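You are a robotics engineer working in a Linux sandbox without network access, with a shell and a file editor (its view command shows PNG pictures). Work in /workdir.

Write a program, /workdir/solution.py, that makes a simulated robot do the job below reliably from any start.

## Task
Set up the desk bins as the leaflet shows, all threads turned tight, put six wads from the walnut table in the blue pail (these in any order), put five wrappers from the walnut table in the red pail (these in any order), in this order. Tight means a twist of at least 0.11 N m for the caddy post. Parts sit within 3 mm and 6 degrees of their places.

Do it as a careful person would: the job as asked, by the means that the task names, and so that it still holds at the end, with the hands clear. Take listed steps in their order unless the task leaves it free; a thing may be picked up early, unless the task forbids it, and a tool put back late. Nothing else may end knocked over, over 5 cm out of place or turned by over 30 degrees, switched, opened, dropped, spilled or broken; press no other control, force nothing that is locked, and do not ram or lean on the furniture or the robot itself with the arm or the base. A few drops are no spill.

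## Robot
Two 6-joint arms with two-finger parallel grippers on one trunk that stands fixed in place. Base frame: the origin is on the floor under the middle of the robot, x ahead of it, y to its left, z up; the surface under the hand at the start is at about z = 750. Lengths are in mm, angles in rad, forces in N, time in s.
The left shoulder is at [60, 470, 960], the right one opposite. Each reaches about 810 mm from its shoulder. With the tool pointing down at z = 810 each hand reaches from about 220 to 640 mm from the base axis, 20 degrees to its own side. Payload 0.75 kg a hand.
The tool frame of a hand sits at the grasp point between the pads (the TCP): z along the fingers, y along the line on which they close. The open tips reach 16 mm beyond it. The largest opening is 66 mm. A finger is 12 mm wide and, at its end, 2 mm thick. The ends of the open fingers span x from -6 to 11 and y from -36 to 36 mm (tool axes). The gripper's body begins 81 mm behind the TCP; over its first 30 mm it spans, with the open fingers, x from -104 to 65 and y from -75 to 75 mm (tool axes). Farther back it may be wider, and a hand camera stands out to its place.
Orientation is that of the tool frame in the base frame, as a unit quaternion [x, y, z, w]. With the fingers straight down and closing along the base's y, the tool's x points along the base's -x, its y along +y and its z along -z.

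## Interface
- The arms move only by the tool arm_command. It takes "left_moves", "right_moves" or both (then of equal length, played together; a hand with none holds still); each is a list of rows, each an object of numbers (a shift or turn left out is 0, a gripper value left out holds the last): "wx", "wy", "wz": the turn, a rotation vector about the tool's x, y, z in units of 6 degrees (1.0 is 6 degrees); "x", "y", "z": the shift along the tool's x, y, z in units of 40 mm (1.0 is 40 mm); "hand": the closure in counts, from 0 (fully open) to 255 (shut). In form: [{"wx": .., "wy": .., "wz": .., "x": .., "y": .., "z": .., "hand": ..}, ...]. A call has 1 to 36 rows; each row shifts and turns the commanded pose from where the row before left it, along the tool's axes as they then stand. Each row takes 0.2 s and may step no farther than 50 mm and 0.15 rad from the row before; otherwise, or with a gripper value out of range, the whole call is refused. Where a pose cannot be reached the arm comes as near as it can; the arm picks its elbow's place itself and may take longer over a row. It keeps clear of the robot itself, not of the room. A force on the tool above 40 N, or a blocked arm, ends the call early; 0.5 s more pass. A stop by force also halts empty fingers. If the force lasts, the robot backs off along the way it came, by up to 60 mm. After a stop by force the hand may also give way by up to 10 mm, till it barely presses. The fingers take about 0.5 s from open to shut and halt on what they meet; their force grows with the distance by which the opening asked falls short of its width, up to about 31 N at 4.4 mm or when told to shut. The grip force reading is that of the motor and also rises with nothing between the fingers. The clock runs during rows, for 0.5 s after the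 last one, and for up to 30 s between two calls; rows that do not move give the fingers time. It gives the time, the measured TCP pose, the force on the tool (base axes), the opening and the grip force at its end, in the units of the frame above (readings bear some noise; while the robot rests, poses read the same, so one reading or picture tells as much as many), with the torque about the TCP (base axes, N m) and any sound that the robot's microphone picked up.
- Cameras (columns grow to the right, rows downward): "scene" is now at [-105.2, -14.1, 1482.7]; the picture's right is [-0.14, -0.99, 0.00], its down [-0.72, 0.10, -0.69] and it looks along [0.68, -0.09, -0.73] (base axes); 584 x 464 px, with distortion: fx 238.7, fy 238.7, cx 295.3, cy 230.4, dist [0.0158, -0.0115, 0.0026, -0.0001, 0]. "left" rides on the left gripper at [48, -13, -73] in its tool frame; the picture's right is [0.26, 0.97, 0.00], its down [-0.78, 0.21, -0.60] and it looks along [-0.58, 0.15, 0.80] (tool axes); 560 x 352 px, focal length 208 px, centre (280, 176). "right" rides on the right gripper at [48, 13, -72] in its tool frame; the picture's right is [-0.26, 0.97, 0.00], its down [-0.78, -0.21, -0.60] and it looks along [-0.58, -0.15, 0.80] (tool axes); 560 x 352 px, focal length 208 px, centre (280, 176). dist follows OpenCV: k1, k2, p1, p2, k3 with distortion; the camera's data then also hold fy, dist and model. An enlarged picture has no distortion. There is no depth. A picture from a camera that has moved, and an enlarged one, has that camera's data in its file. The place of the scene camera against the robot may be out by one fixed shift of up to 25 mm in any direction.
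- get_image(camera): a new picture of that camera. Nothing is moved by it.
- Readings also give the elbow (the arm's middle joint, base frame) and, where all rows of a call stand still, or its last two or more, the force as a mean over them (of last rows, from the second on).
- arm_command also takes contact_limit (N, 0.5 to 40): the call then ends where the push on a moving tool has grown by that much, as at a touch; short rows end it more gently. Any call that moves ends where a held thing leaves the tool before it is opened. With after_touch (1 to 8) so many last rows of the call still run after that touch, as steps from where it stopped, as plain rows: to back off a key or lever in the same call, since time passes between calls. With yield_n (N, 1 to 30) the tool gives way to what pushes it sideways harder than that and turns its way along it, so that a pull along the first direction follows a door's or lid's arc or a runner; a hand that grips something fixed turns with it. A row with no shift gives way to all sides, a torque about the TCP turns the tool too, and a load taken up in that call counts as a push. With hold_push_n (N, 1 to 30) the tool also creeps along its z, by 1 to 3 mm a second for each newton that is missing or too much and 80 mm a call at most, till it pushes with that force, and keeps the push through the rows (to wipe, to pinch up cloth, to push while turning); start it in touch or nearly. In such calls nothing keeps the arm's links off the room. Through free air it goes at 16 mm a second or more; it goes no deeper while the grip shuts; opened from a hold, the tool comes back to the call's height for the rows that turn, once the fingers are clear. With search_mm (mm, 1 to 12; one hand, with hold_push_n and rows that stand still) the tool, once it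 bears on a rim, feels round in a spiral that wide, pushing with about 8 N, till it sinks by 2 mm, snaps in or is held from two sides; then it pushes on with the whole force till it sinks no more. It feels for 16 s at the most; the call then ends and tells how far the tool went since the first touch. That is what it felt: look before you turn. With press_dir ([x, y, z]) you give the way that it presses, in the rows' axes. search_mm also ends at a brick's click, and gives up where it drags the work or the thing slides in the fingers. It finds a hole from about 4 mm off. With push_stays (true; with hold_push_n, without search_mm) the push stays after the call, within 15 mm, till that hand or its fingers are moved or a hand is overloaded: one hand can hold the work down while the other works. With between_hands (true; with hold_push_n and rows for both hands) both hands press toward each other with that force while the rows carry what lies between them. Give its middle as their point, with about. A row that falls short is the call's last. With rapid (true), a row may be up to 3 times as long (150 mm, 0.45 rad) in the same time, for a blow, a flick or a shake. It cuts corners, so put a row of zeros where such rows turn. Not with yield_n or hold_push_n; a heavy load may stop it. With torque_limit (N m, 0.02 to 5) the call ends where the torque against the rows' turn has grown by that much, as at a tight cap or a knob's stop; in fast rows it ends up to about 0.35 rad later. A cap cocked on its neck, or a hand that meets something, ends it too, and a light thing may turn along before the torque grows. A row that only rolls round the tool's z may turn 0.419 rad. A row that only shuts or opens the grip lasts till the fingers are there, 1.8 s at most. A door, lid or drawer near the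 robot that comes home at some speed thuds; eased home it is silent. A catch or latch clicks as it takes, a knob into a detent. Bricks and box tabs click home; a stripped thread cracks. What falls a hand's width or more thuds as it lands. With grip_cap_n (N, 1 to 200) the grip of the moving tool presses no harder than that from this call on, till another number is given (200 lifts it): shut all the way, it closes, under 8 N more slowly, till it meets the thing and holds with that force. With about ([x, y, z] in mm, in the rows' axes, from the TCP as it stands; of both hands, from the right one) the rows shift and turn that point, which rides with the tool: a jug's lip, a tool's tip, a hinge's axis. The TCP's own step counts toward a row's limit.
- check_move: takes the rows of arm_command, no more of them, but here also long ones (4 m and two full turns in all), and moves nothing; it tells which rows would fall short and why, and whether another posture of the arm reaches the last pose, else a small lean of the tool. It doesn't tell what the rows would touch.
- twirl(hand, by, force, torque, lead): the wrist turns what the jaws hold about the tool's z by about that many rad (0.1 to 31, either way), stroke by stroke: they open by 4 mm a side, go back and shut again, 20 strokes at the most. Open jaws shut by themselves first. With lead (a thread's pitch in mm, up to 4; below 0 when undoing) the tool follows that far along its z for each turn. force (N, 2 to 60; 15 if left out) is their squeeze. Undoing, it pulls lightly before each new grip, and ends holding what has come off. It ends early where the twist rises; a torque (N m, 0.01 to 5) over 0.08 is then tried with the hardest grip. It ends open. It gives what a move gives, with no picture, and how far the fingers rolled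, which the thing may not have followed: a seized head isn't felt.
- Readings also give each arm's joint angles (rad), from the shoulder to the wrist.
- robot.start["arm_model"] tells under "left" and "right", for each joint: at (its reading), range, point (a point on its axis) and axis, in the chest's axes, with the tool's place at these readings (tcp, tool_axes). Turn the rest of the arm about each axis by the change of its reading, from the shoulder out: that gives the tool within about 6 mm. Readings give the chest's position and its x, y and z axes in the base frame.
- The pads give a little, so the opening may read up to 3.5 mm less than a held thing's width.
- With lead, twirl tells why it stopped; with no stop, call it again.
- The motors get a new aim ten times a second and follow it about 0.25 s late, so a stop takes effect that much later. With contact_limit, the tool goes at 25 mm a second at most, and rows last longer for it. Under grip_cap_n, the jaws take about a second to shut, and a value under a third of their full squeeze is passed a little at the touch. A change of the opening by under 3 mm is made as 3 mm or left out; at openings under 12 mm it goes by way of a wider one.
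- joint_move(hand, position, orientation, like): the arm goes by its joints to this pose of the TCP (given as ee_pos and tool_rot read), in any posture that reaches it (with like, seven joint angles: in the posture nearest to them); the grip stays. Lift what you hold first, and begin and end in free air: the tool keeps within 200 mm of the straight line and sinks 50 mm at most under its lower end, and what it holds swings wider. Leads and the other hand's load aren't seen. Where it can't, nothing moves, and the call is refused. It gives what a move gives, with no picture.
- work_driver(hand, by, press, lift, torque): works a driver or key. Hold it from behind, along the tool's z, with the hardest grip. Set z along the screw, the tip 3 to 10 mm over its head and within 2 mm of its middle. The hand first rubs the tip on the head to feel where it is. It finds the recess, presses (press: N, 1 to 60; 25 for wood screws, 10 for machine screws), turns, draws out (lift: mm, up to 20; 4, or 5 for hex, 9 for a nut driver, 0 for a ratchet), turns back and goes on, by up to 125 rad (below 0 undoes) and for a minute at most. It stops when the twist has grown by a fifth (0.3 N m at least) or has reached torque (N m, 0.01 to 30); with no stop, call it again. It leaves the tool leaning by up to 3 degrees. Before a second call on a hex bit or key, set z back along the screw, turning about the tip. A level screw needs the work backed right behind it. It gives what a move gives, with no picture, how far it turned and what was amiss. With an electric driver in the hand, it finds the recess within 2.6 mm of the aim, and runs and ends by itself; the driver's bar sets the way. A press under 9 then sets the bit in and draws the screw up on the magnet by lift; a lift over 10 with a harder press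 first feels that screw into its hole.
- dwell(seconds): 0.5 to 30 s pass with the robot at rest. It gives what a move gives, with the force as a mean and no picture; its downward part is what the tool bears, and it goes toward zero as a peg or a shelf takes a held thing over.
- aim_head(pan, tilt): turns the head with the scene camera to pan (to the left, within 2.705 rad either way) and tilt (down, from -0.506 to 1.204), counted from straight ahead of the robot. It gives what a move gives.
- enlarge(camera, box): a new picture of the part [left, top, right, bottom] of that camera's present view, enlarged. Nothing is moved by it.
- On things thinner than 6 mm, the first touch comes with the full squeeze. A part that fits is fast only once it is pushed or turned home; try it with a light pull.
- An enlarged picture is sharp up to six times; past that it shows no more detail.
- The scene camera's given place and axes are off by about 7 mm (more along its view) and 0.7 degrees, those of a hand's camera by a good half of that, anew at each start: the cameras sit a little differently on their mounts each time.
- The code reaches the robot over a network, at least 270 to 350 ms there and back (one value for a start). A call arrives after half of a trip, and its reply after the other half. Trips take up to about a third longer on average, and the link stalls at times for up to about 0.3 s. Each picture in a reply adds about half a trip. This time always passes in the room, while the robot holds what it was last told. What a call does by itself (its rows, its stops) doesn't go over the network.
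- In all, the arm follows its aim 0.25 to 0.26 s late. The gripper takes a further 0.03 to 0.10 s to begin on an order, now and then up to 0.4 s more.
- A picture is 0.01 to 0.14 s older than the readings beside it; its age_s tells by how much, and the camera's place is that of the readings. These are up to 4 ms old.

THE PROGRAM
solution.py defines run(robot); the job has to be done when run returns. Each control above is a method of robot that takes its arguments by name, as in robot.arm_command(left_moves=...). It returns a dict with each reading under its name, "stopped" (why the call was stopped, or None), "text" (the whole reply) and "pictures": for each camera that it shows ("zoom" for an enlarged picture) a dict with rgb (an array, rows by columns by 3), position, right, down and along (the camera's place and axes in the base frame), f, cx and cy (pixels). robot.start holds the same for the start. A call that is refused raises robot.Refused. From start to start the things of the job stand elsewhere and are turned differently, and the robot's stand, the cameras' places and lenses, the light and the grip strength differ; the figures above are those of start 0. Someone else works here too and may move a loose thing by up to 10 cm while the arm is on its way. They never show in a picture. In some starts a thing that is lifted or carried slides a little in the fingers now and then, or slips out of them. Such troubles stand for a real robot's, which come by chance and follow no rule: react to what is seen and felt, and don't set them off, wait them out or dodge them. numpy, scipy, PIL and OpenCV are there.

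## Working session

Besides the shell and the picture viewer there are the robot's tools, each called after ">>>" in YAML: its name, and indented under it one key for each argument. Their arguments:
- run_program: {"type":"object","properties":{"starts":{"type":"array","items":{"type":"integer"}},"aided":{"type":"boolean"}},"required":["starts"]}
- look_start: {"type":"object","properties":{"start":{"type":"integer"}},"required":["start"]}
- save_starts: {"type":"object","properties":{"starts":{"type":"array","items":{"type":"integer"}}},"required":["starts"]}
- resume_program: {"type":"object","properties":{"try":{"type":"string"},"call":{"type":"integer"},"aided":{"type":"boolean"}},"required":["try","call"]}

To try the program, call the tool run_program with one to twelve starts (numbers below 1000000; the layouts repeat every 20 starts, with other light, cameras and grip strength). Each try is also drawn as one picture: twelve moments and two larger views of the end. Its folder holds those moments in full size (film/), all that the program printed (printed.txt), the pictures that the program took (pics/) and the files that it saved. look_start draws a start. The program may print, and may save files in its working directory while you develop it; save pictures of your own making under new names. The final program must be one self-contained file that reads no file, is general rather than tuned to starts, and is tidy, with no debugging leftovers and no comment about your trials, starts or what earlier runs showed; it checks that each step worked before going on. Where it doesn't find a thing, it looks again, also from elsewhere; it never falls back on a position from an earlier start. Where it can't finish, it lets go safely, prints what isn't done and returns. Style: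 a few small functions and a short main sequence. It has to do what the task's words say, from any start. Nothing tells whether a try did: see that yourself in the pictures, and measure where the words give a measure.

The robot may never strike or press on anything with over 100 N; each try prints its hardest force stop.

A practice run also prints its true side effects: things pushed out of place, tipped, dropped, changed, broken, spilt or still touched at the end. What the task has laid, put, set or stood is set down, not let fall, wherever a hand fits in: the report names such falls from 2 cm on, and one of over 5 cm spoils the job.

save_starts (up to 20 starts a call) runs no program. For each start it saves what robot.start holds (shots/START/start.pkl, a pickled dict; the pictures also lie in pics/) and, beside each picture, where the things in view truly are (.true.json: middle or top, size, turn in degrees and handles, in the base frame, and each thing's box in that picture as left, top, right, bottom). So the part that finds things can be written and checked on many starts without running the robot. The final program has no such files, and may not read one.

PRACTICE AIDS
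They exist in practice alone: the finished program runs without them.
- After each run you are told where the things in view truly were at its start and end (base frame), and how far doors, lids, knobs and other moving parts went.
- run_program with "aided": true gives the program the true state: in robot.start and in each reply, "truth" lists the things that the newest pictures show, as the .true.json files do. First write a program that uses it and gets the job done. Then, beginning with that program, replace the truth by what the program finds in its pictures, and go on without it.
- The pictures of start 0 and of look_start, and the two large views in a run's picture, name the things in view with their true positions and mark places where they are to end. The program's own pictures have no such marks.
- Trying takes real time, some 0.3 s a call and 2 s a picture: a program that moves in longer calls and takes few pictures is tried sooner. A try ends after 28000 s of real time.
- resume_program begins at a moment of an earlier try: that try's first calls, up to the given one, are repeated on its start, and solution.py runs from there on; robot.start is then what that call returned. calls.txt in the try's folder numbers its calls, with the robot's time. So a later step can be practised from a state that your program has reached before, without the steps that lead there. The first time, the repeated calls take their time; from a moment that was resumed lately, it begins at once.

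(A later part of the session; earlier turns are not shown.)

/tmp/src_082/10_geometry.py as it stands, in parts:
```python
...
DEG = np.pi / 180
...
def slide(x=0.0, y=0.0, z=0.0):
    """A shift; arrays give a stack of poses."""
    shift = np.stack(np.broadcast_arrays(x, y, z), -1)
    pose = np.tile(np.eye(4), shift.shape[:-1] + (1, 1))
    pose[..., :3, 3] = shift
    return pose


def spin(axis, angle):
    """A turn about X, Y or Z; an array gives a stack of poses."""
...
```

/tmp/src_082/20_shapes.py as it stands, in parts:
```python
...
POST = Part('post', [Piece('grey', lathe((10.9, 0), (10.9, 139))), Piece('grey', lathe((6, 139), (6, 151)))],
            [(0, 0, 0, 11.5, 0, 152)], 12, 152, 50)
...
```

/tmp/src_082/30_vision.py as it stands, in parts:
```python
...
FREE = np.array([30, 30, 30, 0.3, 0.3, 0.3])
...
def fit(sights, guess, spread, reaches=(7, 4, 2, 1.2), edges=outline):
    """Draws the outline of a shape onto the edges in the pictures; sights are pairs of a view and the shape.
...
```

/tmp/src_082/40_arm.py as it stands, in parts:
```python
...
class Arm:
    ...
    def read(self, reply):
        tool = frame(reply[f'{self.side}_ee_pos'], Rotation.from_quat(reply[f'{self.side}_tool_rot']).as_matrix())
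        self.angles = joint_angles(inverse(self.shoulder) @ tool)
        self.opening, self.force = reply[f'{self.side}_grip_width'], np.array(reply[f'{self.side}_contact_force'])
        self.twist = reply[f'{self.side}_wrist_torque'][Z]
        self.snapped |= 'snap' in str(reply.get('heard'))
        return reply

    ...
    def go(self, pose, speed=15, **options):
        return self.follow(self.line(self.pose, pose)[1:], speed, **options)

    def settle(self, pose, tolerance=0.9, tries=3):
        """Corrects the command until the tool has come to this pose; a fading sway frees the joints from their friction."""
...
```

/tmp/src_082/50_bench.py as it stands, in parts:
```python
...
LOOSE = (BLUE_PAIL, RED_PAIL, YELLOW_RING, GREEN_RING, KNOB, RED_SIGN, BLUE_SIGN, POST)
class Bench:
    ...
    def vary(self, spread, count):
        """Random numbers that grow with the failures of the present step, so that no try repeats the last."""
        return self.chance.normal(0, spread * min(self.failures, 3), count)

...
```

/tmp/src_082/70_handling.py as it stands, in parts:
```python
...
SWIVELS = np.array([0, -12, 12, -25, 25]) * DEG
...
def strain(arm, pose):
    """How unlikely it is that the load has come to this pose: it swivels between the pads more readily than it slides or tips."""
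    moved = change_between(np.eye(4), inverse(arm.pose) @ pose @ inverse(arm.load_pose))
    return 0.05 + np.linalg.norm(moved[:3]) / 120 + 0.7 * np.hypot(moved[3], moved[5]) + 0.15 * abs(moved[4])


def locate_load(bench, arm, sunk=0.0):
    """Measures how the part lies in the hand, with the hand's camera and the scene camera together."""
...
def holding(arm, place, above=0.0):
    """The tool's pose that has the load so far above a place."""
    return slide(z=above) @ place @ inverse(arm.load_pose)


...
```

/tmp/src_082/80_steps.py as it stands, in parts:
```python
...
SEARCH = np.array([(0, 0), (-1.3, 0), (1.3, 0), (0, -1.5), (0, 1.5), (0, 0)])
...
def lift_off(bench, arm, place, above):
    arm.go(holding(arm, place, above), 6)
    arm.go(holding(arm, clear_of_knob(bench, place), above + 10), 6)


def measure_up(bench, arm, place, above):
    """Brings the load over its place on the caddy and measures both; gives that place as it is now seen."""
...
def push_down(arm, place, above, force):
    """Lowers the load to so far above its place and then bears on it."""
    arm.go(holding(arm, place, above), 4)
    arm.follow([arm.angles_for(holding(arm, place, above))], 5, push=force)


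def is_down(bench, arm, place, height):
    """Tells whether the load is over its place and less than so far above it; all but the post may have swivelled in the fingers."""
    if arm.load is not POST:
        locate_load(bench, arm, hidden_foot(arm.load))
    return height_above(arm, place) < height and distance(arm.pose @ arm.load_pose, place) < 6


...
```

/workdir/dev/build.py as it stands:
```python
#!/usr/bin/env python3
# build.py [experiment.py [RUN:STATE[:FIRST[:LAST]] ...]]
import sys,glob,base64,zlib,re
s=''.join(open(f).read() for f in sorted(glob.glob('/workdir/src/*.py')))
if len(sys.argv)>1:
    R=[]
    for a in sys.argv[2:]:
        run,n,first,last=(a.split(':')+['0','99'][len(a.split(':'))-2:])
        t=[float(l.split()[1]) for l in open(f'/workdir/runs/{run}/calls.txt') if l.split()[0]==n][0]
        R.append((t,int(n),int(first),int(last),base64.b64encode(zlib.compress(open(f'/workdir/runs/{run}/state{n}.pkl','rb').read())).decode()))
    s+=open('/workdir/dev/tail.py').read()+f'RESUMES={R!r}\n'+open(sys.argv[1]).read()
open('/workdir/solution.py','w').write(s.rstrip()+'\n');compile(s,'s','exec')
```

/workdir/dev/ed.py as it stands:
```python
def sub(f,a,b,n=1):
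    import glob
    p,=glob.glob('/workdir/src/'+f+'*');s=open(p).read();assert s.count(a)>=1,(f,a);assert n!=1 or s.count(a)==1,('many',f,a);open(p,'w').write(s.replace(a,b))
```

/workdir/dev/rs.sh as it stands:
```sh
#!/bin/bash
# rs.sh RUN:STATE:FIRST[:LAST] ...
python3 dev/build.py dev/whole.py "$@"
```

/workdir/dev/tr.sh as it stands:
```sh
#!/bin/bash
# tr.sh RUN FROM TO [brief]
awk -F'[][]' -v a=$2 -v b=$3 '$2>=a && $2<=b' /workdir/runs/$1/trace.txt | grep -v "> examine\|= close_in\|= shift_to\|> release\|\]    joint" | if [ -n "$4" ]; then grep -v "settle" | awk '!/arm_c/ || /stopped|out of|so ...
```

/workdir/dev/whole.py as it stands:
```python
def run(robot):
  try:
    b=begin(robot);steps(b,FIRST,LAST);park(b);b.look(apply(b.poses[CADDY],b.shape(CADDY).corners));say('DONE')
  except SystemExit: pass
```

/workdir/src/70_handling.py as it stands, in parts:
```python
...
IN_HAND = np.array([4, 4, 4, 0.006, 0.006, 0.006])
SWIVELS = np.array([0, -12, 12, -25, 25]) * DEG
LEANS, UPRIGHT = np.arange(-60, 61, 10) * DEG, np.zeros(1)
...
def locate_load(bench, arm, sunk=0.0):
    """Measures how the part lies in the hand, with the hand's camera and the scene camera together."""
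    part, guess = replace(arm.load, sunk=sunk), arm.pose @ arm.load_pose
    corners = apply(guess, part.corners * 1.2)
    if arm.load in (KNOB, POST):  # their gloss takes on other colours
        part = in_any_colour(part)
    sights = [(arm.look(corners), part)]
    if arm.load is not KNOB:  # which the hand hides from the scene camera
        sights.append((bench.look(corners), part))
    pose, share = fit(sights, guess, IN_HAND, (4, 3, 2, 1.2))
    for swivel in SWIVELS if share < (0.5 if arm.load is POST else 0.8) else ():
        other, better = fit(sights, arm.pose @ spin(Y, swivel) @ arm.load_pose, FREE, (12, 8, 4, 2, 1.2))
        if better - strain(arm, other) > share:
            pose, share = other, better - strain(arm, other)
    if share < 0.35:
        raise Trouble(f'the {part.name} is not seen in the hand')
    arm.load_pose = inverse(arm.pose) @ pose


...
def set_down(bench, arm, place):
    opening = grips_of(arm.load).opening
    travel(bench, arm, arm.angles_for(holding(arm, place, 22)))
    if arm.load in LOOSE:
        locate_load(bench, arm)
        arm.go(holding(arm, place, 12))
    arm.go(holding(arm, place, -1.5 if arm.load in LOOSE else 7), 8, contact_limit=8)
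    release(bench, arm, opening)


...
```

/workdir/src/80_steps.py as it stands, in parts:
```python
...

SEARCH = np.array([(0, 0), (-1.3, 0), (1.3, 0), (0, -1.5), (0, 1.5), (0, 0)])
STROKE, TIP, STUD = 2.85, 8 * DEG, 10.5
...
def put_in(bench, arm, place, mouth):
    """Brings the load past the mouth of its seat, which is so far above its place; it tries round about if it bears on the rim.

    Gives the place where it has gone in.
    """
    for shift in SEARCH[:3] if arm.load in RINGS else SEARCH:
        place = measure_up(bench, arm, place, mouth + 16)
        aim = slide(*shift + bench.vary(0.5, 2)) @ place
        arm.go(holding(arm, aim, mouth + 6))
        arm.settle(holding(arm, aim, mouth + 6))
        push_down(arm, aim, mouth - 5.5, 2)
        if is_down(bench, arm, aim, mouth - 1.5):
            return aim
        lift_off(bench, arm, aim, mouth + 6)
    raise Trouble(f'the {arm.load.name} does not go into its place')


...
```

```bash
cd /workdir; cat > /tmp/e.py <<'EOF'
exec(open('dev/ed.py').read())
sub('80','SEARCH = np.array([(0, 0), (-1.3, 0), (1.3, 0), (0, -1.5), (0, 1.5), (0, 0)])','SEARCH = np.array([(0, 0), (0, 0), (-1.3, 0), (1.3, 0), (0, -1.5), (0, 1.5)])')
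sub('80','''    """Brings the load past the mouth of its seat, which is so far above its place; it tries round about if it bears on the rim.

    Gives the place where it has gone in.
    """
    for shift in SEARCH[:3] if arm.load in RINGS else SEARCH:
        place = measure_up(bench, arm, place, mouth + 16)
        aim = slide(*shift + bench.vary(0.5, 2)) @ place
        arm.go(holding(arm, aim, mouth + 6))
        arm.settle(holding(arm, aim, mouth + 6))
        push_down(arm, aim, mouth - 5.5, 2)
        if is_down(bench, arm, aim, mouth - 1.5):
            return aim
        lift_off(bench, arm, aim, mouth + 6)
''','''    """Brings the load past the mouth of its seat, which is so far above its place; gives the place where it has gone in.

    Where it bears on the rim, the next try makes up for the miss that was seen; later ones also try round about.
    """
    lead = np.zeros(2)
    for shift in SEARCH[:4] if arm.load in RINGS else SEARCH:
        place = measure_up(bench, arm, place, mouth + 16)
        goal = slide(*shift + bench.vary(0.5, 2)) @ place
        aim = slide(*lead) @ goal
        arm.go(holding(arm, aim, mouth + 6))
        arm.settle(holding(arm, aim, mouth + 6))
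        push_down(arm, aim, mouth - 5.5, 2)
        if is_down(bench, arm, goal, mouth - 1.5):
            return goal
        lead = np.clip(lead + 0.7 * (goal - arm.pose @ arm.load_pose)[:2, 3], -3, 3)
        lift_off(bench, arm, aim, mouth + 6)
''')
sub('70','SWIVELS = np.array([0, -12, 12, -25, 25]) * DEG','SWIVELS, TIPS = spin(Y, np.array([0, -12, 12, -25, 25]) * DEG), spin(X, np.array([-18, 18, -32, 32]) * DEG)')
sub('70','''    for swivel in SWIVELS if share < (0.5 if arm.load is POST else 0.8) else ():
        other, better = fit(sights, arm.pose @ spin(Y, swivel) @ arm.load_pose, FREE, (12, 8, 4, 2, 1.2))
        if better - strain(arm, other) > share:
            pose, share = other, better - strain(arm, other)
''','''    turns = [*SWIVELS, *TIPS] if arm.load in RINGS else SWIVELS
    for turn in turns if share < (0.5 if arm.load is POST else 0.8) else ():
        other, better = fit(sights, arm.pose @ turn @ arm.load_pose, FREE, (12, 8, 4, 2, 1.2))
        merit = max(better - strain(arm, other), min(better - 0.2, 0.4) * (arm.load in RINGS))
        if merit > share:
            pose, share = other, merit
''')
sub('70','''    if arm.load in LOOSE:
        locate_load(bench, arm)
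''','''    if arm.load in LOOSE:
        with contextlib.suppress(Trouble):
            locate_load(bench, arm)
''')
EOF
python3 /tmp/e.py; grep -n "TIP\b\|TIPS" src/*; W=200 dev/tr.sh 082_start137 530 734 | grep -v "fit caddy\|settle\|trim" | cut -c1-170 | head -150
```

```text
src/70_handling.py:5:SWIVELS, TIPS = spin(Y, np.array([0, -12, 12, -25, 25]) * DEG), spin(X, np.array([-18, 18, -32, 32]) * DEG)
src/70_handling.py:239:    turns = [*SWIVELS, *TIPS] if arm.load in RINGS else SWIVELS
src/80_steps.py:4:STROKE, TIP, STUD = 2.85, 8 * DEG, 10.5
src/80_steps.py:102:    tipped = nudged(slide(z=arm.load.radius * TIP), np.r_[0, 0, 0, TIP * np.cross([0, 0, 1], to_hand)])
[530] > put_aside left
[534] > set_down left <[457. 626. 750.] y-45.0 t0.0>
[535] arm_c l n=14 p=[456.9 672.2 786.4] F=[-2.6 -1.3 0. ] w=7.8 T=0.03 t=878.1
[537] fit yellow ring <[459.8 624.3 774. ] y-45.1 t0.4> d [ 0.3 0.4 0. 0. -0.2 0. ] share 0.61 TRUE [468, 620, 779] y114 t2
[537] fit yellow ring <[460.2 623.2 771.8] y-45.2 t2.9> d [ 0.7 -1.4 -1.1 -2.5 0.2 -0. ] share 0.66 TRUE [468, 620, 779] y114 t2
[537] fit yellow ring <[460.2 623.4 772. ] y-45.9 t2.6> d [-1.2 -1.8 -0.4 -5. 11.8 0. ] share 0.64 TRUE [468, 620, 779] y114 t2
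[537] fit yellow ring <[460.3 623.3 771.8] y-44.4 t2.9> d [ 2.5 -0.9 -2.1 0.4 -11.5 -0. ] share 0.65 TRUE [468, 620, 779] y114 t2
[537] fit yellow ring <[460.2 623.4 771.9] y-46.8 t2.7> d [-3.2 -2.3 -0.4 -7.9 24.4 0. ] share 0.64 TRUE [468, 620, 779] y114 t2
[537] fit yellow ring <[465.7 627.8 769.4] y-44.7 t13.7> d [ 9.5 4.2 -5.8 -5.4 -17.1 0. ] share 0.26 TRUE [468, 620, 779] y114 t2
[538] arm_c l n=2 p=[455.2 674.3 770.4] F=[-1.2 -0.3 2. ] w=7.8 T=0.06 t=880.7
[539] arm_c l n=2 {'contact_limit': 8} p=[455.7 674.8 768.4] F=[ 1.3 0. -0.8] w=7.8 T=0.0 t=882.1 stopped in row 2 (left hand): the force on the tool changed by as much a
[539] weigh [0.13, -0.7] -> [0.16, -0.77]
[540] arm_c l n=1 p=[454.1 674.9 768.1] F=[-1.6 -1.4 -0.1] w=7.8 T=0.04 t=883.2
[541] arm_c l n=1 p=[452.5 680.6 769.5] F=[-2. 1. 1.7] w=33.5 T=-0.04 t=884.5
[542] arm_c l n=4 p=[446.9 674.7 812.4] F=[ 3.8 1.9 -2.5] w=33.5 T=0.02 t=886.2
[542] > pick_for yellow ring . left a(12, 4, 4)
[542] > close_in left yellow ring . <[-28.8 -49.9 19. ] y150.0 t0.0>
[543] arm_c l n=1 p=[446.7 673.8 812.4] F=[ 3.1 2.3 -1.2] w=65.5 T=-0.04 t=887.6
[544] arm_c l n=12 p=[408. 606.6 836.4] F=[ 3.3 1.7 -2.5] w=65.5 T=-0.09 t=890.9
[545] fit yellow ring <[457.3 627. 756.5] y-44.8 t0.7> d [ 0.4 0.7 0. -0. 0. 0. ] share 0.58 TRUE [465, 622, 758] y115 t0
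[545] fit yellow ring <[458.9 627.7 752.2] y-44.8 t0.7> d [ 1.9 1.4 -4.3 0. -0. -0. ] share 0.97 TRUE [465, 622, 758] y115 t0
[545] fit yellow ring <[462.1 665.7 756.8] y-44.8 t0.7> d [ 2. -1.4 0.4 0. -0. -0. ] share 0.12 TRUE [465, 622, 758] y115 t0
[545] = examine left yellow ring -> True 0.1s
[546] arm_c l n=1 p=[407.3 606.2 836.6] F=[ 1.7 1.5 -2.6] w=33.5 T=-0.02 t=892.9
[547] arm_c l n=4 p=[408.8 605.9 798.3] F=[1. 0.4 1.9] w=33.5 T=-0.03 t=894.5
[548] arm_c l n=4 {'contact_limit': 10} p=[408.4 605.6 768.4] F=[1.8 0.2 2.2] w=33.5 T=-0.06 t=896.5
[549] arm_c l n=1 {'grip_cap_n': 200} p=[408.2 605.3 767.9] F=[-0.3 -0.3 2.5] w=8.6 T=-0.03 t=897.8
[550] arm_c l n=5 p=[407.5 605.5 780.6] F=[ 0.3 1.4 -3.7] w=8.6 T=-0.05 t=899.7
[550] > hook_in left <[356.1 81.5 866. ] y-150.4 t0.0> 12 (0,-6)
[550] > put_in left <[356.1 81.5 874.8] y-150.7 t8.0> 12
[551] arm_c l n=26 p=[356.3 152.7 908.3] F=[0.8 0.5 1. ] w=8.6 T=-0.05 t=905.9
[553] fit yellow ring <[355.2 93.1 901.9] y-150.8 t8.3> d [ 2.1 1. -0.9 -0.1 0.6 -0. ] share 0.49 TRUE [355, 90, 912] y11 t12
[553] fit yellow ring <[355.7 93.3 905.3] y-151.1 t11.8> d [ 1.5 0.4 3.8 -3.5 -0. -0. ] share 0.98 TRUE [355, 90, 912] y11 t12
[553] fit yellow ring <[355.7 93.3 905.3] y-153.0 t11.8> d [ 4.8 0.3 3.5 -3.9 -12.2 -0. ] share 0.98 TRUE [355, 90, 912] y11 t12
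[553] fit yellow ring <[355.7 93.3 905.3] y-149.1 t11.8> d [-1.7 0.3 3.5 -3.6 12.2 -0. ] share 0.98 TRUE [355, 90, 912] y11 t12
[553] fit yellow ring <[354. 92.7 902.2] y-155.4 t13.4> d [ 6.4 -0.4 -0.7 -5.4 -20.8 0. ] share 0.65 TRUE [355, 90, 912] y11 t12
[553] fit yellow ring <[355.7 93.3 905.3] y-146.9 t11.8> d [-5.1 0.2 2.4 -4.1 25.3 0. ] share 0.98 TRUE [355, 90, 912] y11 t12
[557] fit blue pail <[358.5 80. 758. ] y-90.4 t0.0> d [ 2.7 -1.5 0. -0. 0. -0. ] share 0.73 TRUE [357, 75, 818] y-90 t0
[558] arm_c l n=2 p=[357.1 138. 899.3] F=[-2.7 3.2 0.4] w=8.6 T=0.0 t=910.8
[559] arm_c l n=11 p=[357.4 137.1 900.8] F=[ 0.5 -0.1 -0.8] w=8.6 T=0.0 t=913.9
[560] arm_c l n=11 p=[359.4 138.2 899.8] F=[ 1.7 -0.8 0.6] w=8.6 T=0.04 t=917.0
[561] arm_c l n=11 p=[359.7 139.9 898.8] F=[-0.5 0. -0.3] w=8.6 T=0.03 t=920.0
[562] arm_c l n=5 p=[360. 140.4 892.4] F=[-4.3 5.5 12.6] w=8.6 T=-0.02 t=921.9
[563] arm_c l n=2 p=[360.2 140.3 892.4] F=[-4.8 5. 14.8] w=8.6 T=-0.03 t=923.2
[565] fit yellow ring <[357. 81.4 887.7] y-151.1 t9.3> d [ 0.8 1. 1.1 -1.1 -0.2 -0. ] share 0.97 TRUE [356, 78, 895] y9 t10
[565] is_down yellow ring False 14.4<10.5 [ 0.3 1.1 12.9 -1.3 -0.4 -0.3] w 8.6
[566] arm_c l n=3 p=[361.4 140.9 897. ] F=[-2.2 2.8 -0.3] w=8.6 T=-0.04 t=925.7
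[567] arm_c l n=4 p=[360.5 152. 906.6] F=[ 4.3 -4.3 -0.7] w=8.6 T=-0.05 t=927.4
[569] fit yellow ring <[356.7 94.1 900.9] y-150.6 t7.7> d [ 0.3 1.6 0.7 -0.1 0.4 0. ] share 0.97 TRUE [356, 90, 908] y9 t8
[573] fit blue pail <[358.7 79.6 758. ] y-90.4 t0.0> d [ 2.7 -1.7 0. 0. 0. 0. ] share 0.81 TRUE [358, 75, 818] y-91 t0
[574] arm_c l n=2 p=[360.9 140.7 896.1] F=[-2.2 2.9 0. ] w=8.6 T=0.02 t=932.2
[575] arm_c l n=11 p=[362.1 141.7 897. ] F=[-1. 0.7 -1.1] w=8.2 T=0.01 t=935.3
[576] arm_c l n=5 p=[362.9 141.6 892.8] F=[-3.5 4.9 16.1] w=8.2 T=-0.05 t=937.1
[577] arm_c l n=3 p=[362.9 141.7 892.6] F=[-3.3 5.1 17.2] w=8.2 T=-0.11 t=938.6
[579] fit yellow ring <[359.6 83.1 888.2] y-150.8 t9.5> d [ 0.5 0.6 0.3 -1.1 -0.2 -0. ] share 0.98 TRUE [359, 80, 895] y9 t10
[579] is_down yellow ring False 15.3<10.5 [ 1.4 1.2 13.4 -1.5 -0.8 -0.1] w 8.2
[580] arm_c l n=4 p=[363.8 142. 897.6] F=[-2.8 3.8 -0.5] w=8.2 T=0.04 t=941.4
[581] arm_c l n=4 p=[362.5 154.4 907.1] F=[ 2.9 -4.2 -1.7] w=8.2 T=-0.01 t=943.1
[583] fit yellow ring <[359. 96. 901.6] y-150.4 t8.3> d [ 0.5 0.9 0.3 -0.5 0.1 -0. ] share 0.97 TRUE [359, 93, 908] y9 t9
[587] fit blue pail <[358.7 79.4 758. ] y-90.4 t0.0> d [ 2.7 -1.8 0. 0. 0. 0. ] share 0.82 TRUE [358, 75, 818] y-91 t0
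[588] arm_c l n=2 p=[365.1 139.6 898. ] F=[-3.3 3.7 0.5] w=8.2 T=0.0 t=947.9
[589] arm_c l n=11 p=[366.7 137.3 899.5] F=[ 0.7 -0.1 0. ] w=8.2 T=0.02 t=950.9
[590] arm_c l n=11 p=[365.5 140.2 897.5] F=[ 0.5 -1.5 -0.2] w=8.2 T=0.01 t=954.0
[591] arm_c l n=11 p=[365.6 139.2 897.9] F=[-0.9 0.6 -1.3] w=8.2 T=0.02 t=957.1
[592] arm_c l n=5 p=[366.7 138.7 892.9] F=[-2.8 4. 13.6] w=8.2 T=-0.05 t=958.9
[593] arm_c l n=2 p=[366.8 138.8 892.7] F=[-2.5 3.5 17.4] w=8.2 T=-0.02 t=960.2
[595] fit yellow ring <[363.3 80.4 889.6] y-150.9 t10.2> d [ 0.5 0.9 2.1 -1.7 -0. -0. ] share 0.96 TRUE [363, 77, 896] y9 t11
[595] is_down yellow ring False 17.2<10.5 [ 1.5 1.2 14.8 -2.2 -0.3 -0. ] w 8.2
[596] arm_c l n=4 p=[366.6 138.3 897.7] F=[-3.3 4.5 0.4] w=8.2 T=0.04 t=962.9
[597] arm_c l n=4 p=[366.3 150.1 906.8] F=[ 3.2 -4.3 -1.4] w=8.2 T=0.0 t=964.6
[597] ! put_in the yellow ring does not go into its place
[597] ! hook_in the yellow ring does not go into its place
[597] ## trouble mount yellow ring . : the yellow ring does not go into its place
[597] checkpoint trouble 597
[597] > recover
[598] arm_c l n=1 p=[366.4 150.5 906.9] F=[ 2.4 -3.9 -1.6] w=8.2 T=0.03 t=965.6
[599] arm_c l n=27 p=[ 282. 522.1 1081.2] F=[2.9 0.9 1.3] w=6.2 T=-0.02 t=972.0
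[603] > put_aside left
[607] > set_down left <[310. 647. 750.] y0.0 t0.0>
[608] arm_c l n=12 p=[288.6 596.3 788. ] F=[0.4 0.2 2. ] w=6.2 T=0.02 t=981.9
[610] fit yellow ring <[314.8 652.5 778.5] y-0.2 t0.5> d [ 2.1 0.7 4.3 -0.1 -0.2 -0. ] share 0.36 TRUE [318, 646, 801] y157 t21
[610] fit yellow ring <[313.5 651.5 798.2] y-3.0 t25.2> d [ 1.1 -0.6 24.5 20.1 -14.5 -0. ] share 0.63 TRUE [318, 646, 801] y157 t21
[610] fit yellow ring <[313.5 651.4 798.2] y-4.0 t25.1> d [-0.1 0. 24.8 26.6 -4.2 -0. ] share 0.64 TRUE [318, 646, 801] y157 t21
[610] fit yellow ring <[313.5 651.4 798.1] y-2.1 t25.0> d [ 2.1 -1.4 23.9 13.3 -24.8 0. ] share 0.63 TRUE [318, 646, 801] y157 t21
[610] fit yellow ring <[314.5 649.9 793.4] y-1.8 t17.3> d [-0.3 -0.6 19.8 23.9 7.9 0. ] share 0.61 TRUE [318, 646, 801] y157 t21
[610] fit yellow ring <[313.5 651.6 797.7] y-1.0 t24.7> d [ 3.1 -2. 22.8 6. -35.6 0. ] share 0.65 TRUE [318, 646, 801] y157 t21
[611] arm_c l n=2 p=[282.8 593.8 768.6] F=[-0.2 0.6 2. ] w=6.2 T=-0.07 t=984.4
[612] arm_c l n=2 {'contact_limit': 8} p=[282.8 593.9 768.2] F=[-0.8 -1.5 4.3] w=6.2 T=0.07 t=985.8 stopped in row 2 (left hand): the force on the tool changed by as much
[612] weigh [0.24, -0.7] -> [0.05, -0.65]
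[613] arm_c l n=1 p=[282.8 593.9 768.2] F=[1.3 0.3 1.6] w=6.2 T=0.03 t=986.9
[614] arm_c l n=1 p=[278.1 586.8 770. ] F=[-5.8 -6.9 12.7] w=32.4 T=-0.02 t=988.1
[615] arm_c l n=4 p=[281.5 592.9 815.5] F=[-0.8 -0.1 -3. ] w=34.3 T=0.03 t=989.8
[615] > pick_for yellow ring . left a(12, 4, 4)
[615] > close_in left yellow ring . <[-14.9 55.6 19. ] y-165.0 t0.0>
[616] arm_c l n=1 p=[281.9 593.4 817.1] F=[ 1.8 0.5 -1.9] w=65.9 T=0.03 t=991.2
[617] arm_c l n=7 p=[300.1 696.6 841.8] F=[-1.3 -1.7 0.6] w=65.9 T=0.01 t=993.5
[618] fit yellow ring <[306. 650.8 758.4] y-0.7 t0.6> d [-3.6 1.2 0. -0. -0. -0. ] share 0.40 TRUE [313, 646, 758] y158 t0
[618] fit yellow ring <[306.3 649.9 752.3] y-0.7 t0.6> d [-3.3 0.3 -6.2 0. -0. -0. ] share 0.88 TRUE [313, 646, 758] y158 t0
[618] fit yellow ring <[306.3 649.9 752.3] y-0.7 t0.6> d [ 1.3 0.8 -6.2 0. -0. -0. ] share 0.88 TRUE [313, 646, 758] y158 t0
[618] = examine left yellow ring -> True 0.1s
[619] arm_c l n=1 p=[300.8 697.7 842.2] F=[-2.1 -3.1 0.9] w=33.9 T=0.02 t=995.4
[620] arm_c l n=4 p=[297.7 697.3 796.5] F=[-0.1 0.4 2.8] w=33.9 T=0.01 t=997.1
[621] arm_c l n=11 p=[298.2 698.9 798.1] F=[-1. -0.4 -0.1] w=33.9 T=0.02 t=1000.1
[622] arm_c l n=11 p=[299.3 698.3 798.1] F=[-0.9 -2.2 -0.4] w=33.9 T=0.0 t=1003.3
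[623] arm_c l n=5 {'contact_limit': 10} p=[299.7 698.3 769.2] F=[ 0.1 -0.2 1.8] w=33.9 T=0.05 t=1005.5
[624] arm_c l n=1 {'grip_cap_n': 200} p=[299.8 698.3 768.2] F=[ 0.4 -0.7 2.4] w=9.0 T=0.0 t=1006.8
[625] arm_c l n=5 p=[300.6 699. 783.3] F=[ 0.7 -0.3 -3.6] w=9.0 T=0.02 t=1008.7
[625] > hook_in left <[356.5 81.1 866. ] y-60.6 t0.0> 12 (0,-6)
[625] > put_in left <[356.5 81.1 874.8] y-60.4 t8.0> 12
[626] arm_c l n=31 p=[400.5 131.7 914.6] F=[ 0.3 -0.7 0.3] w=9.0 T=0.0 t=1016.0
[628] fit yellow ring <[355.5 92.9 908.9] y-60.1 t10.3> d [-0.9 3.1 2.2 -1.7 2.1 0. ] share 0.88 TRUE [355, 89, 917] y96 t11
[632] fit blue pail <[357.2 78.9 758. ] y-90.5 t0.0> d [ 1. -2.1 0. -0. 0. -0. ] share 0.72 TRUE [358, 75, 818] y-92 t0
[633] arm_c l n=3 p=[404.4 116.2 902.7] F=[-4.4 7.6 -0.8] w=8.6 T=-0.31 t=1021.0
[634] arm_c l n=11 p=[404.9 115.8 902.9] F=[-1.9 5.3 -2.1] w=8.6 T=-0.14 t=1024.1
[635] arm_c l n=11 p=[403.5 115.9 900.2] F=[ 3. 1.1 -0.9] w=8.6 T=-0.19 t=1027.2
[636] arm_c l n=11 p=[402.1 115.6 899.9] F=[ 1.3 2.8 -0.1] w=8.2 T=-0.19 t=1030.2
[637] arm_c l n=6 p=[402.5 113.4 892.7] F=[1.2 3.6 7.4] w=7.8 T=-0.17 t=1032.3
[638] arm_c l n=2 p=[402.6 113.6 890.6] F=[-0.5 2.6 2.2] w=7.4 T=-0.24 t=1033.5
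[640] fit yellow ring <[357.9 74.1 882.1] y-60.5 t8.0> d [ 0.1 -0.3 -1.6 0. 0. -0. ] share 0.13 TRUE [362, 75, 916] y95 t35
[640] fit yellow ring <[348.5 79. 907.1] y-59.9 t30.1> d [ -8.3 3.2 24.7 -10.2 20. 0. ] share 0.20 TRUE [362, 75, 916] y95 t35
[640] fit yellow ring <[351.7 78.5 902.8] y-56.1 t32.0> d [-7.1 4.8 20.3 -3.9 29.4 0. ] share 0.16 TRUE [362, 75, 916] y95 t35
[640] fit yellow ring <[358.2 79.2 909.4] y-65.3 t35.1> d [ 3.4 1.3 26.5 -12.5 20. 0. ] share 0.59 TRUE [362, 75, 916] y95 t35
[640] fit yellow ring <[361.1 76.1 889.1] y-49.3 t33.8> d [-0. 4.6 5.9 -6. 29.9 0. ] share 0.14 TRUE [362, 75, 916] y95 t35
[640] fit yellow ring <[357. 79.1 903.6] y-68.7 t32.4> d [ 4.1 -1.1 19.4 -18. 9.6 0. ] share 0.32 TRUE [362, 75, 916] y95 t35
[640] ! put_in the yellow ring is not seen in the hand
[640] ! hook_in the yellow ring is not seen in the hand
[640] ## trouble mount yellow ring . : the yellow ring is not seen in the hand
[640] checkpoint trouble 640
[640] > recover
[641] arm_c l n=1 p=[401.4 114.2 888.8] F=[0. 2.7 6. ] w=7.0 T=-0.21 t=1036.0
[642] arm_c l n=29 p=[ 277.6 516.7 1081.2] F=[2.8 1.3 1.4] w=6.6 T=0.03 t=1042.9
[646] > put_aside left
[650] > set_down left <[457. 626. 750.] y45.0 t0.0>
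[651] arm_c l n=13 p=[413.1 640.6 790.6] F=[-3.4 -0.6 1.4] w=6.6 T=0.0 t=1053.2
[653] fit yellow ring <[458.2 624. 768.1] y44.8 t0.5> d [ 3.4 6.6 -7. -0.1 0. 0. ] share 0.09 TRUE [462, 620, 808] y-155 t30
[653] fit yellow ring <[462.8 625. 766.5] y43.7 t17.2> d [ 7.6 7. -7.9 17. 5. -0. ] share 0.16 TRUE [462, 620, 808] y-155 t30
[653] fit yellow ring <[462.2 622.3 783.6] y48.4 t21.8> d [ 5.5 1.7 9.3 -13.7 -15.3 -0. ] share 0.14 TRUE [462, 620, 808] y-155 t30
[653] fit yellow ring <[461.6 621. 773.7] y46.7 t13.9> d [ 7.8 5.5 -1.3 20.6 4.3 0. ] share 0.12 TRUE [462, 620, 808] y-155 t30
[653] fit yellow ring <[461.1 625.9 777.1] y53.3 t29.0> d [ 2.8 2.6 2. -26.5 -16.3 0. ] share 0.15 TRUE [462, 620, 808] y-155 t30
[653] fit yellow ring <[457.7 606. 785.6] y33.5 t41.3> d [ 5.3 -6.9 9.3 -19.5 -10.5 -0. ] share 0.32 TRUE [462, 620, 808] y-155 t30
[653] ! set_down the yellow ring is not seen in the hand
[653] ! put_aside the yellow ring is not seen in the hand
[653] ## trouble in recover: the yellow ring is not seen in the hand
[653] ! recover the yellow ring is not seen in the hand
[653] > recover
[654] arm_c l n=1 p=[413.6 640.9 790.1] F=[-2.2 -1. 1.3] w=6.6 T=0.03 t=1055.6
[655] arm_c l n=13 p=[ 279.4 516.5 1078.1] F=[ 1.9 1.5 -0.6] w=6.6 T=0.0 t=1059.1
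[659] > put_aside left
[660] arm_c l n=1 p=[ 278.9 516.2 1077.9] F=[-3.3 -0.1 -1.9] w=6.6 T=0.04 t=1063.2
[664] > set_down left <[352. 248. 750.] y-45.0 t0.0>
```

```bash
cd /workdir; cat >> /tmp/rg2.py <<'EOF'
print()
for n,s in (('yellow ring',1),('green ring',-1)):
    S=[r for r in R if r[2]==n]
    for ok in (True,False):
        v=np.array([r[5][1]*s for r in S if r[3]==ok]);print(n,ok,dict(zip(*np.unique(v,return_counts=True))))
EOF
python3 /tmp/rg2.py | tail -4 | sed 's/np.float64//g; s/np.int64//g'
```

```text
yellow ring True {(-2.0): (2), (-1.0): (1), (0.0): (12), (1.0): (16), (2.0): (19), (3.0): (4)}
yellow ring False {(-2.0): (1), (-1.0): (5), (0.0): (5), (1.0): (1), (2.0): (2), (3.0): (5), (5.0): (1)}
green ring True {(-1.0): (1), (-0.0): (9), (1.0): (26), (2.0): (14), (3.0): (3), (4.0): (1)}
green ring False {(-2.0): (4), (-1.0): (3), (-0.0): (2)}
```

```bash
cd /workdir; cat dev/tail.py; grep checkpoint runs/081_start114/trace.txt | head -14; dev/rs.sh 082_start137:390:10:13 082_start137:640:10:11
```

```text
# ================================================================ development hooks
import pickle, base64, zlib, time, traceback, functools
np.set_printoptions(suppress=True, linewidth=200, precision=1)
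NAMES={'bin caddy':CADDY,'blue pail':BLUE_PAIL,'red pail':RED_PAIL,'caddy post':POST,'carrying knob':KNOB,'yellow pail ring':YELLOW_RING,'green pail ring':GREEN_RING,'blue sign':BLUE_SIGN,'red sign':RED_SIGN,'rack':RACK}
LOGF=open('trace.txt','w')
class Spy:
    def __init__(s,robot,n=0): s.r=robot;s.start=robot.start;s.Refused=robot.Refused;s.n=n;s.last=robot.start;s.truth=None
    def __getattr__(s,name):
        f=getattr(s.r,name)
        def call(**k):
            s.n+=1
            r=f(**k);s.last=r
            if r.get('truth') and r.get('pictures'): s.truth=r['truth']
            if name not in('enlarge','get_image','check_move'):
                side=k.get('hand') or ('left' if 'left_moves' in k else 'right');rows=k.get(side+'_moves',[])
                o={a:b for a,b in k.items() if a not in('left_moves','right_moves','hand','position','orientation')}
                extra=[l for l in r['text'].split('\n') if not l.startswith(('stops so far','left joints','right joints','left_','right_','time_s','chest','head','truth'))]
                log(f"   {name[:5]} {side[0]} n={len(rows)} {o or ''} p={np.array(r[side+'_ee_pos'])} F={np.array(r[side+'_contact_force'])} w={r[side+'_grip_width']} T={r[side+'_wrist_torque'][2]} t={r['time_s']}",*[e[:260] for e in extra])
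            return r
        return call
SPY=None
def log(*a): print(f'[{SPY.n}]',*a,file=LOGF,flush=True)
def say(*a): log('##',*a);print(f'[{SPY.n}]',*a)
def show(x):
    if isinstance(x,Part): return x.name
    if isinstance(x,Arm): return x.side
    if isinstance(x,np.ndarray) and x.shape==(4,4): return f"<{x[:3,3]} y{yaw_of(x)/DEG:.1f} t{min(tilt_of(x),np.pi-tilt_of(x))/DEG:.1f}>"
    if isinstance(x,np.ndarray): return str(x) if x.size<8 else f'a{x.shape}'
    if isinstance(x,(tuple,list)): return '('+','.join(show(y) for y in x[:4])+')'
    if isinstance(x,(float,np.floating)): return f'{x:.2f}'
    if isinstance(x,(int,str,bool,np.bool_)) or x is None: return str(x)
    return '.'
def traced(f,enter=False):
    @functools.wraps(f)
    def g(*a,**k):
        if enter: log('>',f.__name__,*[show(x) for x in a if not isinstance(x,Bench)])
        t=time.process_time()
        try: r=f(*a,**k)
        except Trouble as e:
            log('!',f.__name__,e);raise
        if not enter or r is not None: log('=',f.__name__,*[show(x) for x in a if not isinstance(x,Bench)],'->',show(r),f'{time.process_time()-t:.1f}s')
        return r
    return g
_fit=fit
DUMP=[p.name for p in (*LOOSE,CADDY)]
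def fit(sights,guess,*a,**k):
    pose,share=_fit(sights,guess,*a,**k)
    if isinstance(sights[0][1],Part):
        if sights[0][0].rgb.shape[1]<900:
            log('  fit',sights[0][1].name,show(pose),'d',change_between(guess,pose)/[1,1,1,DEG,DEG,DEG],f'share {share:.2f}',*[f"TRUE {t['centre']} y{t.get('yaw')} t{t.get('tilt')}".replace('.0','') for t in SPY.truth or () if 'centre' in t and getattr(NAMES.get(t['name']),'name',0)==sights[0][1].name])
            if DUMP and sights[0][1].name in DUMP: pickle.dump(([(v.pose,v.f,v.centre,cv2.imencode('.png',v.hidden)[1]) for v,_ in sights],guess,a,k),open(f'fit{SPY.n:04d}.pkl','wb'))
            for j,(v,part) in enumerate(sights):
                im=(255*(np.clip(v.rgb[:,:,::-1],0,255)/255.)**.7).astype(np.uint8);im[v.hidden>0]//=2
                for c,P,n in outline(v,part,pose):
                    for u in v.project(apply(pose,P)):
                        if np.all(abs(u)<3000): cv2.circle(im,tuple(int(round(q*16)) for q in u),9,(255,255,255),-1,cv2.LINE_AA,4)
                cv2.imwrite(f'fit{SPY.n:04d}_{j}.jpg',im)
    return pose,share
_settle=Arm.settle
def settle(self,pose,*a,**k):
    n=SPY.n;d0=change_between(pose,self.pose)/[1,1,1,DEG,DEG,DEG];r=_settle(self,pose,*a,**k)
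    log('  settle',d0,'->',change_between(pose,self.pose)/[1,1,1,DEG,DEG,DEG],SPY.n-n);t=self.trim.copy();_weigh(self);log('  trim',np.round(t[1:3]/DEG,2).tolist(),'obs',np.round(self.trim[1:3]/DEG,2).tolist());self.trim=t;return r
Arm.settle=settle
_weigh=Arm.weigh
def weigh(self):
    t=self.trim.copy();_weigh(self);log('  weigh',np.round(t[1:3]/DEG,2).tolist(),'->',np.round(self.trim[1:3]/DEG,2).tolist())
Arm.weigh=weigh
_isdown=is_down
def is_down(b,arm,place,h):
    r=_isdown(b,arm,place,h);log('  is_down',arm.load.name,r,f'{height_above(arm,place):.1f}<{h:.1f}',change_between(place,arm.pose@arm.load_pose)/[1,1,1,DEG,DEG,DEG],'w',arm.opening);return r
class Pk(pickle.Pickler):
    def persistent_id(s,o):
        if isinstance(o,Part): return next((('n',k) for k,v in NAMES.items() if v is o),('s',o.name,id(o)))
        if isinstance(o,Spy): return ('r',)
class Up(pickle.Unpickler):
    made={}
    def persistent_load(s,i):
        return NAMES[i[1]] if i[0]=='n' else SPY if i[0]=='r' else s.made.setdefault(i,scrap(i[1]))
def checkpoint(b,tag):
    v=lambda w:dict(f=w.f,cx=w.centre[0]+.5,cy=w.centre[1]+.5,shape=w.rgb.shape,pose=w.pose)
    d={k:x for k,x in vars(b).items() if k not in('left','right','arms','wide','map')}
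    d['wide']=v(b.wide);d['arms']=[dict(vars(a),wide=v(a.wide)) for a in b.arms]
    with open(f'state{SPY.n}.pkl','wb') as f: Pk(f).dump(d)
    log('checkpoint',tag,SPY.n)
def restore(blob):
    import io
    d=Up(io.BytesIO(zlib.decompress(base64.b64decode(blob)))).load()
    v=lambda w:View(dict(w,rgb=np.zeros(w['shape'],np.uint8)),w['pose'])
    b=Bench.__new__(Bench);arms=[]
    for x in d.pop('arms'):
        a=Arm.__new__(Arm);a.snapped=False;vars(a).update(x);a.wide=v(a.wide);a.read(SPY.start);arms.append(a)
    vars(b).update(d);b.wide=v(b.wide);b.left,b.right=b.arms=tuple(arms);b.map=None
    if not any(a.load for a in arms): look_round(b)
    return b
def begin(robot):
    global SPY,FIRST,LAST
    RESUME=min(RESUMES,key=lambda r:abs(r[0]-robot.start['time_s']),default=None) if robot.start['time_s']>1 else None
    FIRST,LAST=RESUME[2:4] if RESUME else (0,99)
    SPY=Spy(robot,RESUME[1] if RESUME else 0)
    for n in TRACE:
        if n in globals(): globals()[n]=traced(globals()[n],True)
    return restore(RESUME[4]) if RESUME else Bench(SPY)
TRACE='hook_in lead_to sight_owl put_in screw_tight tighten put_aside calibrate close_in set_down release shift_to pick_for fetch_caddy clear_lane drag_once hand_over examine snap_home put_in_pail way_into rake rake_free seek recover look_down_on'.split()

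def steps(b,first,last=99):
    for name,f,*a in STEPS[first:last]:
        log('STEP',name);guarded(b,attempt,f,*a);checkpoint(b,name)
_attempt=attempt
def attempt(b,f,*a):
    @functools.wraps(f)
    def g(b,*a):
        try: return f(b,*a)
        except (Trouble,SPY.Refused) as e:
            say('trouble',f.__name__,*map(show,a),':',e);checkpoint(b,'trouble');raise
    return _attempt(b,g,*a)
_recover=recover
def recover(b):
    try: return _recover(b)
    except Trouble as e:
        say('trouble in recover:',e);raise
def guarded(b,f,*a):
    try: return f(b,*a)
    except Exception as e:
        say('FAILED',f.__name__,repr(e) if isinstance(e,Trouble) else traceback.format_exc()[-900:]);checkpoint(b,'failed');raise SystemExit
[29] checkpoint find the things 29
[66] checkpoint calibrate the arms 66
[81] checkpoint trouble 81
[237] checkpoint bring the caddy within reach 237
[275] checkpoint calibrate the arms finely 275
[391] checkpoint screw the post tight 391
[399] checkpoint set the caddy straight 399
[468] checkpoint trouble 468
[548] checkpoint snap the knob on 548
[584] checkpoint put the blue pail in 584
[621] checkpoint put the red pail in 621
[764] checkpoint turn the owls to the front 764
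[799] checkpoint lay the yellow ring on 799
[810] checkpoint snap the yellow ring home 810
```

```bash
cd /workdir; dev/rs.sh 082_start137:390:10:13 082_start137:640:10:12 081_start114:399:6:7
```

```text
(no output)
```

>>> resume_program:
  try: "082_start137"
  call: 390
  aided: true

```text
start 137: the program ran to its end; ended at 801 s after 83 calls; force stops 0; side effects: none; picture: runs/083_start137/film.png
truly, at the start (base frame, mm): bin caddy middle [499.0, 137.0, 765.0], turned -75.0 degrees; blue pail middle [595.0, 380.0, 810.0], turned -86.0 degrees; blue sign middle [477.0, -309.0, 779.0], turned -101.0 degrees; red pail middle [595.0, -105.0, 810.0], turned -90.0 degrees; red sign middle [442.0, -302.0, 779.0], turned -101.0 degrees; caddy post middle [511.0, -315.0, 834.0], turned 79.0 degrees; carrying knob middle [439.0, 532.0, 767.0], turned 95.0 degrees; yellow pail ring middle [553.0, 655.0, 758.0], turned 162.0 degrees; green pail ring middle [620.0, -258.0, 758.0], turned -91.0 degrees; wad middle [477.0, -402.0, 763.0], turned -172.0 degrees; wad middle [422.0, -160.0, 762.0], turned 4.0 degrees; wad middle [376.0, -280.0, 763.0], turned 178.0 degrees; wad middle [559.0, 518.0, 762.0], turned 61.0 degrees; wad middle [360.0, 429.0, 763.0], turned -124.0 degrees; wrapper middle [442.0, 410.0, 760.0], turned -102.0 degrees; wrapper middle [299.0, 102.0, 760.0], turned -12.0 degrees
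truly, at the end (base frame, mm): bin caddy middle [340.0, -3.0, 765.0], turned -91.0 degrees; blue pail middle [355.0, 77.0, 818.0], turned -91.0 degrees; blue sign middle [474.0, -309.0, 779.0], turned -102.0 degrees; red pail middle [354.0, -81.0, 818.0], turned -90.0 degrees; red sign middle [440.0, -302.0, 779.0], turned -102.0 degrees; caddy post middle [354.0, -3.0, 842.0], turned -106.0 degrees; carrying knob middle [354.0, -3.0, 923.0], turned 35.0 degrees; yellow pail ring middle [355.0, 77.0, 874.0], turned 39.0 degrees; green pail ring middle [353.0, -81.0, 875.0], turned -61.0 degrees; wad middle [504.0, -178.0, 762.0], turned 48.0 degrees; blue pail top [355.0, 77.0, 762.0], turned -91.0 degrees; wad middle [477.0, -402.0, 763.0], turned -172.0 degrees; wad middle [735.0, 432.0, 761.0], turned -47.0 degrees; wad middle [376.0, -280.0, 763.0], turned 178.0 degrees; wad middle [559.0, 518.0, 762.0], turned 61.0 degrees; wad middle [360.0, 429.0, 763.0], turned -124.0 degrees
[473] DONE
```

>>> resume_program:
  try: "082_start137"
  call: 640
  aided: true

```text
start 137: the program ran to its end; ended at 1382 s after 267 calls; force stops 0; side effects: none; picture: runs/084_start137/film.png
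truly, at the start (base frame, mm): bin caddy middle [499.0, 137.0, 765.0], turned -75.0 degrees; blue pail middle [595.0, 380.0, 810.0], turned -86.0 degrees; blue sign middle [477.0, -309.0, 779.0], turned -101.0 degrees; red pail middle [595.0, -105.0, 810.0], turned -90.0 degrees; red sign middle [442.0, -302.0, 779.0], turned -101.0 degrees; caddy post middle [511.0, -315.0, 834.0], turned 79.0 degrees; carrying knob middle [439.0, 532.0, 767.0], turned 95.0 degrees; yellow pail ring middle [553.0, 655.0, 758.0], turned 162.0 degrees; green pail ring middle [620.0, -258.0, 758.0], turned -91.0 degrees; wad middle [477.0, -402.0, 763.0], turned -172.0 degrees; wad middle [422.0, -160.0, 762.0], turned 4.0 degrees; wad middle [376.0, -280.0, 763.0], turned 178.0 degrees; wad middle [559.0, 518.0, 762.0], turned 61.0 degrees; wad middle [360.0, 429.0, 763.0], turned -124.0 degrees; wrapper middle [442.0, 410.0, 760.0], turned -102.0 degrees; wrapper middle [299.0, 102.0, 760.0], turned -12.0 degrees
truly, at the end (base frame, mm): bin caddy middle [344.0, -10.0, 765.0], turned -92.0 degrees; blue pail middle [361.0, 69.0, 818.0], turned -103.0 degrees; blue sign middle [474.0, -309.0, 779.0], turned -102.0 degrees; red pail middle [356.0, -90.0, 818.0], turned -92.0 degrees; red sign middle [440.0, -302.0, 779.0], turned -102.0 degrees; caddy post middle [358.0, -11.0, 842.0], turned -108.0 degrees; carrying knob middle [358.0, -11.0, 923.0], turned 34.0 degrees; yellow pail ring middle [368.0, 76.0, 880.0], turned 96.0 degrees; green pail ring middle [620.0, -258.0, 758.0], turned -91.0 degrees; wad middle [504.0, -178.0, 762.0], turned 48.0 degrees; blue pail top [361.0, 69.0, 762.0], turned -103.0 degrees; wad middle [477.0, -402.0, 763.0], turned -172.0 degrees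; wad middle [735.0, 432.0, 761.0], turned -47.0 degrees; wad middle [376.0, -280.0, 763.0], turned 178.0 degrees; wad middle [559.0, 518.0, 762.0], turned 61.0 degrees; wad middle [360.0, 429.0, 763.0], turned -124.0 degrees
[699] trouble mount yellow ring . : the yellow ring does not go into its place
[755] trouble mount yellow ring . : the yellow ring does not go into its place
[810] trouble mount yellow ring . : the yellow ring does not go into its place
[836] trouble mount yellow ring . : the yellow ring has not stayed in its seat
[844] trouble mount yellow ring . : the yellow ring is no longer where it was
[853] trouble mount yellow ring . : the yellow ring is no longer where it was
[862] trouble mount yellow ring . : the yellow ring is no longer where it was
[871] trouble mount yellow ring . : the yellow ring is no longer where it was
[880] trouble mount yellow ring . : the yellow ring is no longer where it was
[889] trouble mount yellow ring . : the yellow ring is no longer where it was
[898] trouble mount yellow ring . : the yellow ring is no longer where it was
[907] trouble mount yellow ring . : the yellow ring is no longer where it was
[907] FAILED attempt Trouble(Trouble('the yellow ring is no longer where it was'))
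```

>>> resume_program:
  try: "081_start114"
  call: 399
  aided: true

```text
start 114: the program ran to its end; ended at 766 s after 47 calls; force stops 0; side effects: none; picture: runs/085_start114/film.png
truly, at the start (base frame, mm): bin caddy middle [573.0, 38.0, 765.0], turned -92.0 degrees; blue pail middle [645.0, 327.0, 810.0], turned 91.0 degrees; blue sign middle [438.0, -366.0, 779.0], turned -84.0 degrees; red pail middle [560.0, -215.0, 810.0], turned -4.0 degrees; red sign middle [403.0, -370.0, 779.0], turned -84.0 degrees; caddy post middle [473.0, -362.0, 834.0], turned 96.0 degrees; carrying knob middle [351.0, 572.0, 767.0], turned 28.0 degrees; yellow pail ring middle [600.0, 507.0, 758.0], turned 136.0 degrees; green pail ring middle [776.0, -394.0, 758.0], turned -101.0 degrees; wad middle [300.0, 153.0, 763.0], turned -23.0 degrees; wad middle [591.0, -398.0, 763.0], turned 127.0 degrees; wad middle [424.0, -92.0, 763.0], turned -6.0 degrees; wad middle [416.0, -221.0, 762.0], turned 161.0 degrees; wad middle [418.0, 202.0, 762.0], turned 58.0 degrees; wad middle [403.0, 474.0, 761.0], turned -167.0 degrees; wrapper middle [353.0, 360.0, 760.0], turned -68.0 degrees
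truly, at the end (base frame, mm): bin caddy middle [339.0, -10.0, 765.0], turned -93.0 degrees; blue pail middle [645.0, 327.0, 810.0], turned 91.0 degrees; blue sign middle [437.0, -366.0, 779.0], turned -84.0 degrees; red pail middle [560.0, -215.0, 810.0], turned -4.0 degrees; red sign middle [402.0, -370.0, 779.0], turned -84.0 degrees; caddy post middle [353.0, -10.0, 842.0], turned -57.0 degrees; carrying knob middle [353.0, -10.0, 923.0], turned 25.0 degrees; yellow pail ring middle [600.0, 507.0, 758.0], turned 136.0 degrees; green pail ring middle [776.0, -394.0, 758.0], turned -101.0 degrees; wad middle [313.0, 290.0, 763.0], turned 86.0 degrees; wad middle [415.0, 370.0, 762.0], turned 56.0 degrees; wad middle [335.0, 436.0, 763.0], turned -55.0 degrees; wad middle [416.0, -221.0, 762.0], turned 161.0 degrees; wad middle [403.0, 474.0, 761.0], turned -167.0 degrees; wrapper middle [327.0, -257.0, 760.0], turned -175.0 degrees; wrapper middle [521.0, 271.0, 759.0], turned -99.0 degrees
[446] DONE
```

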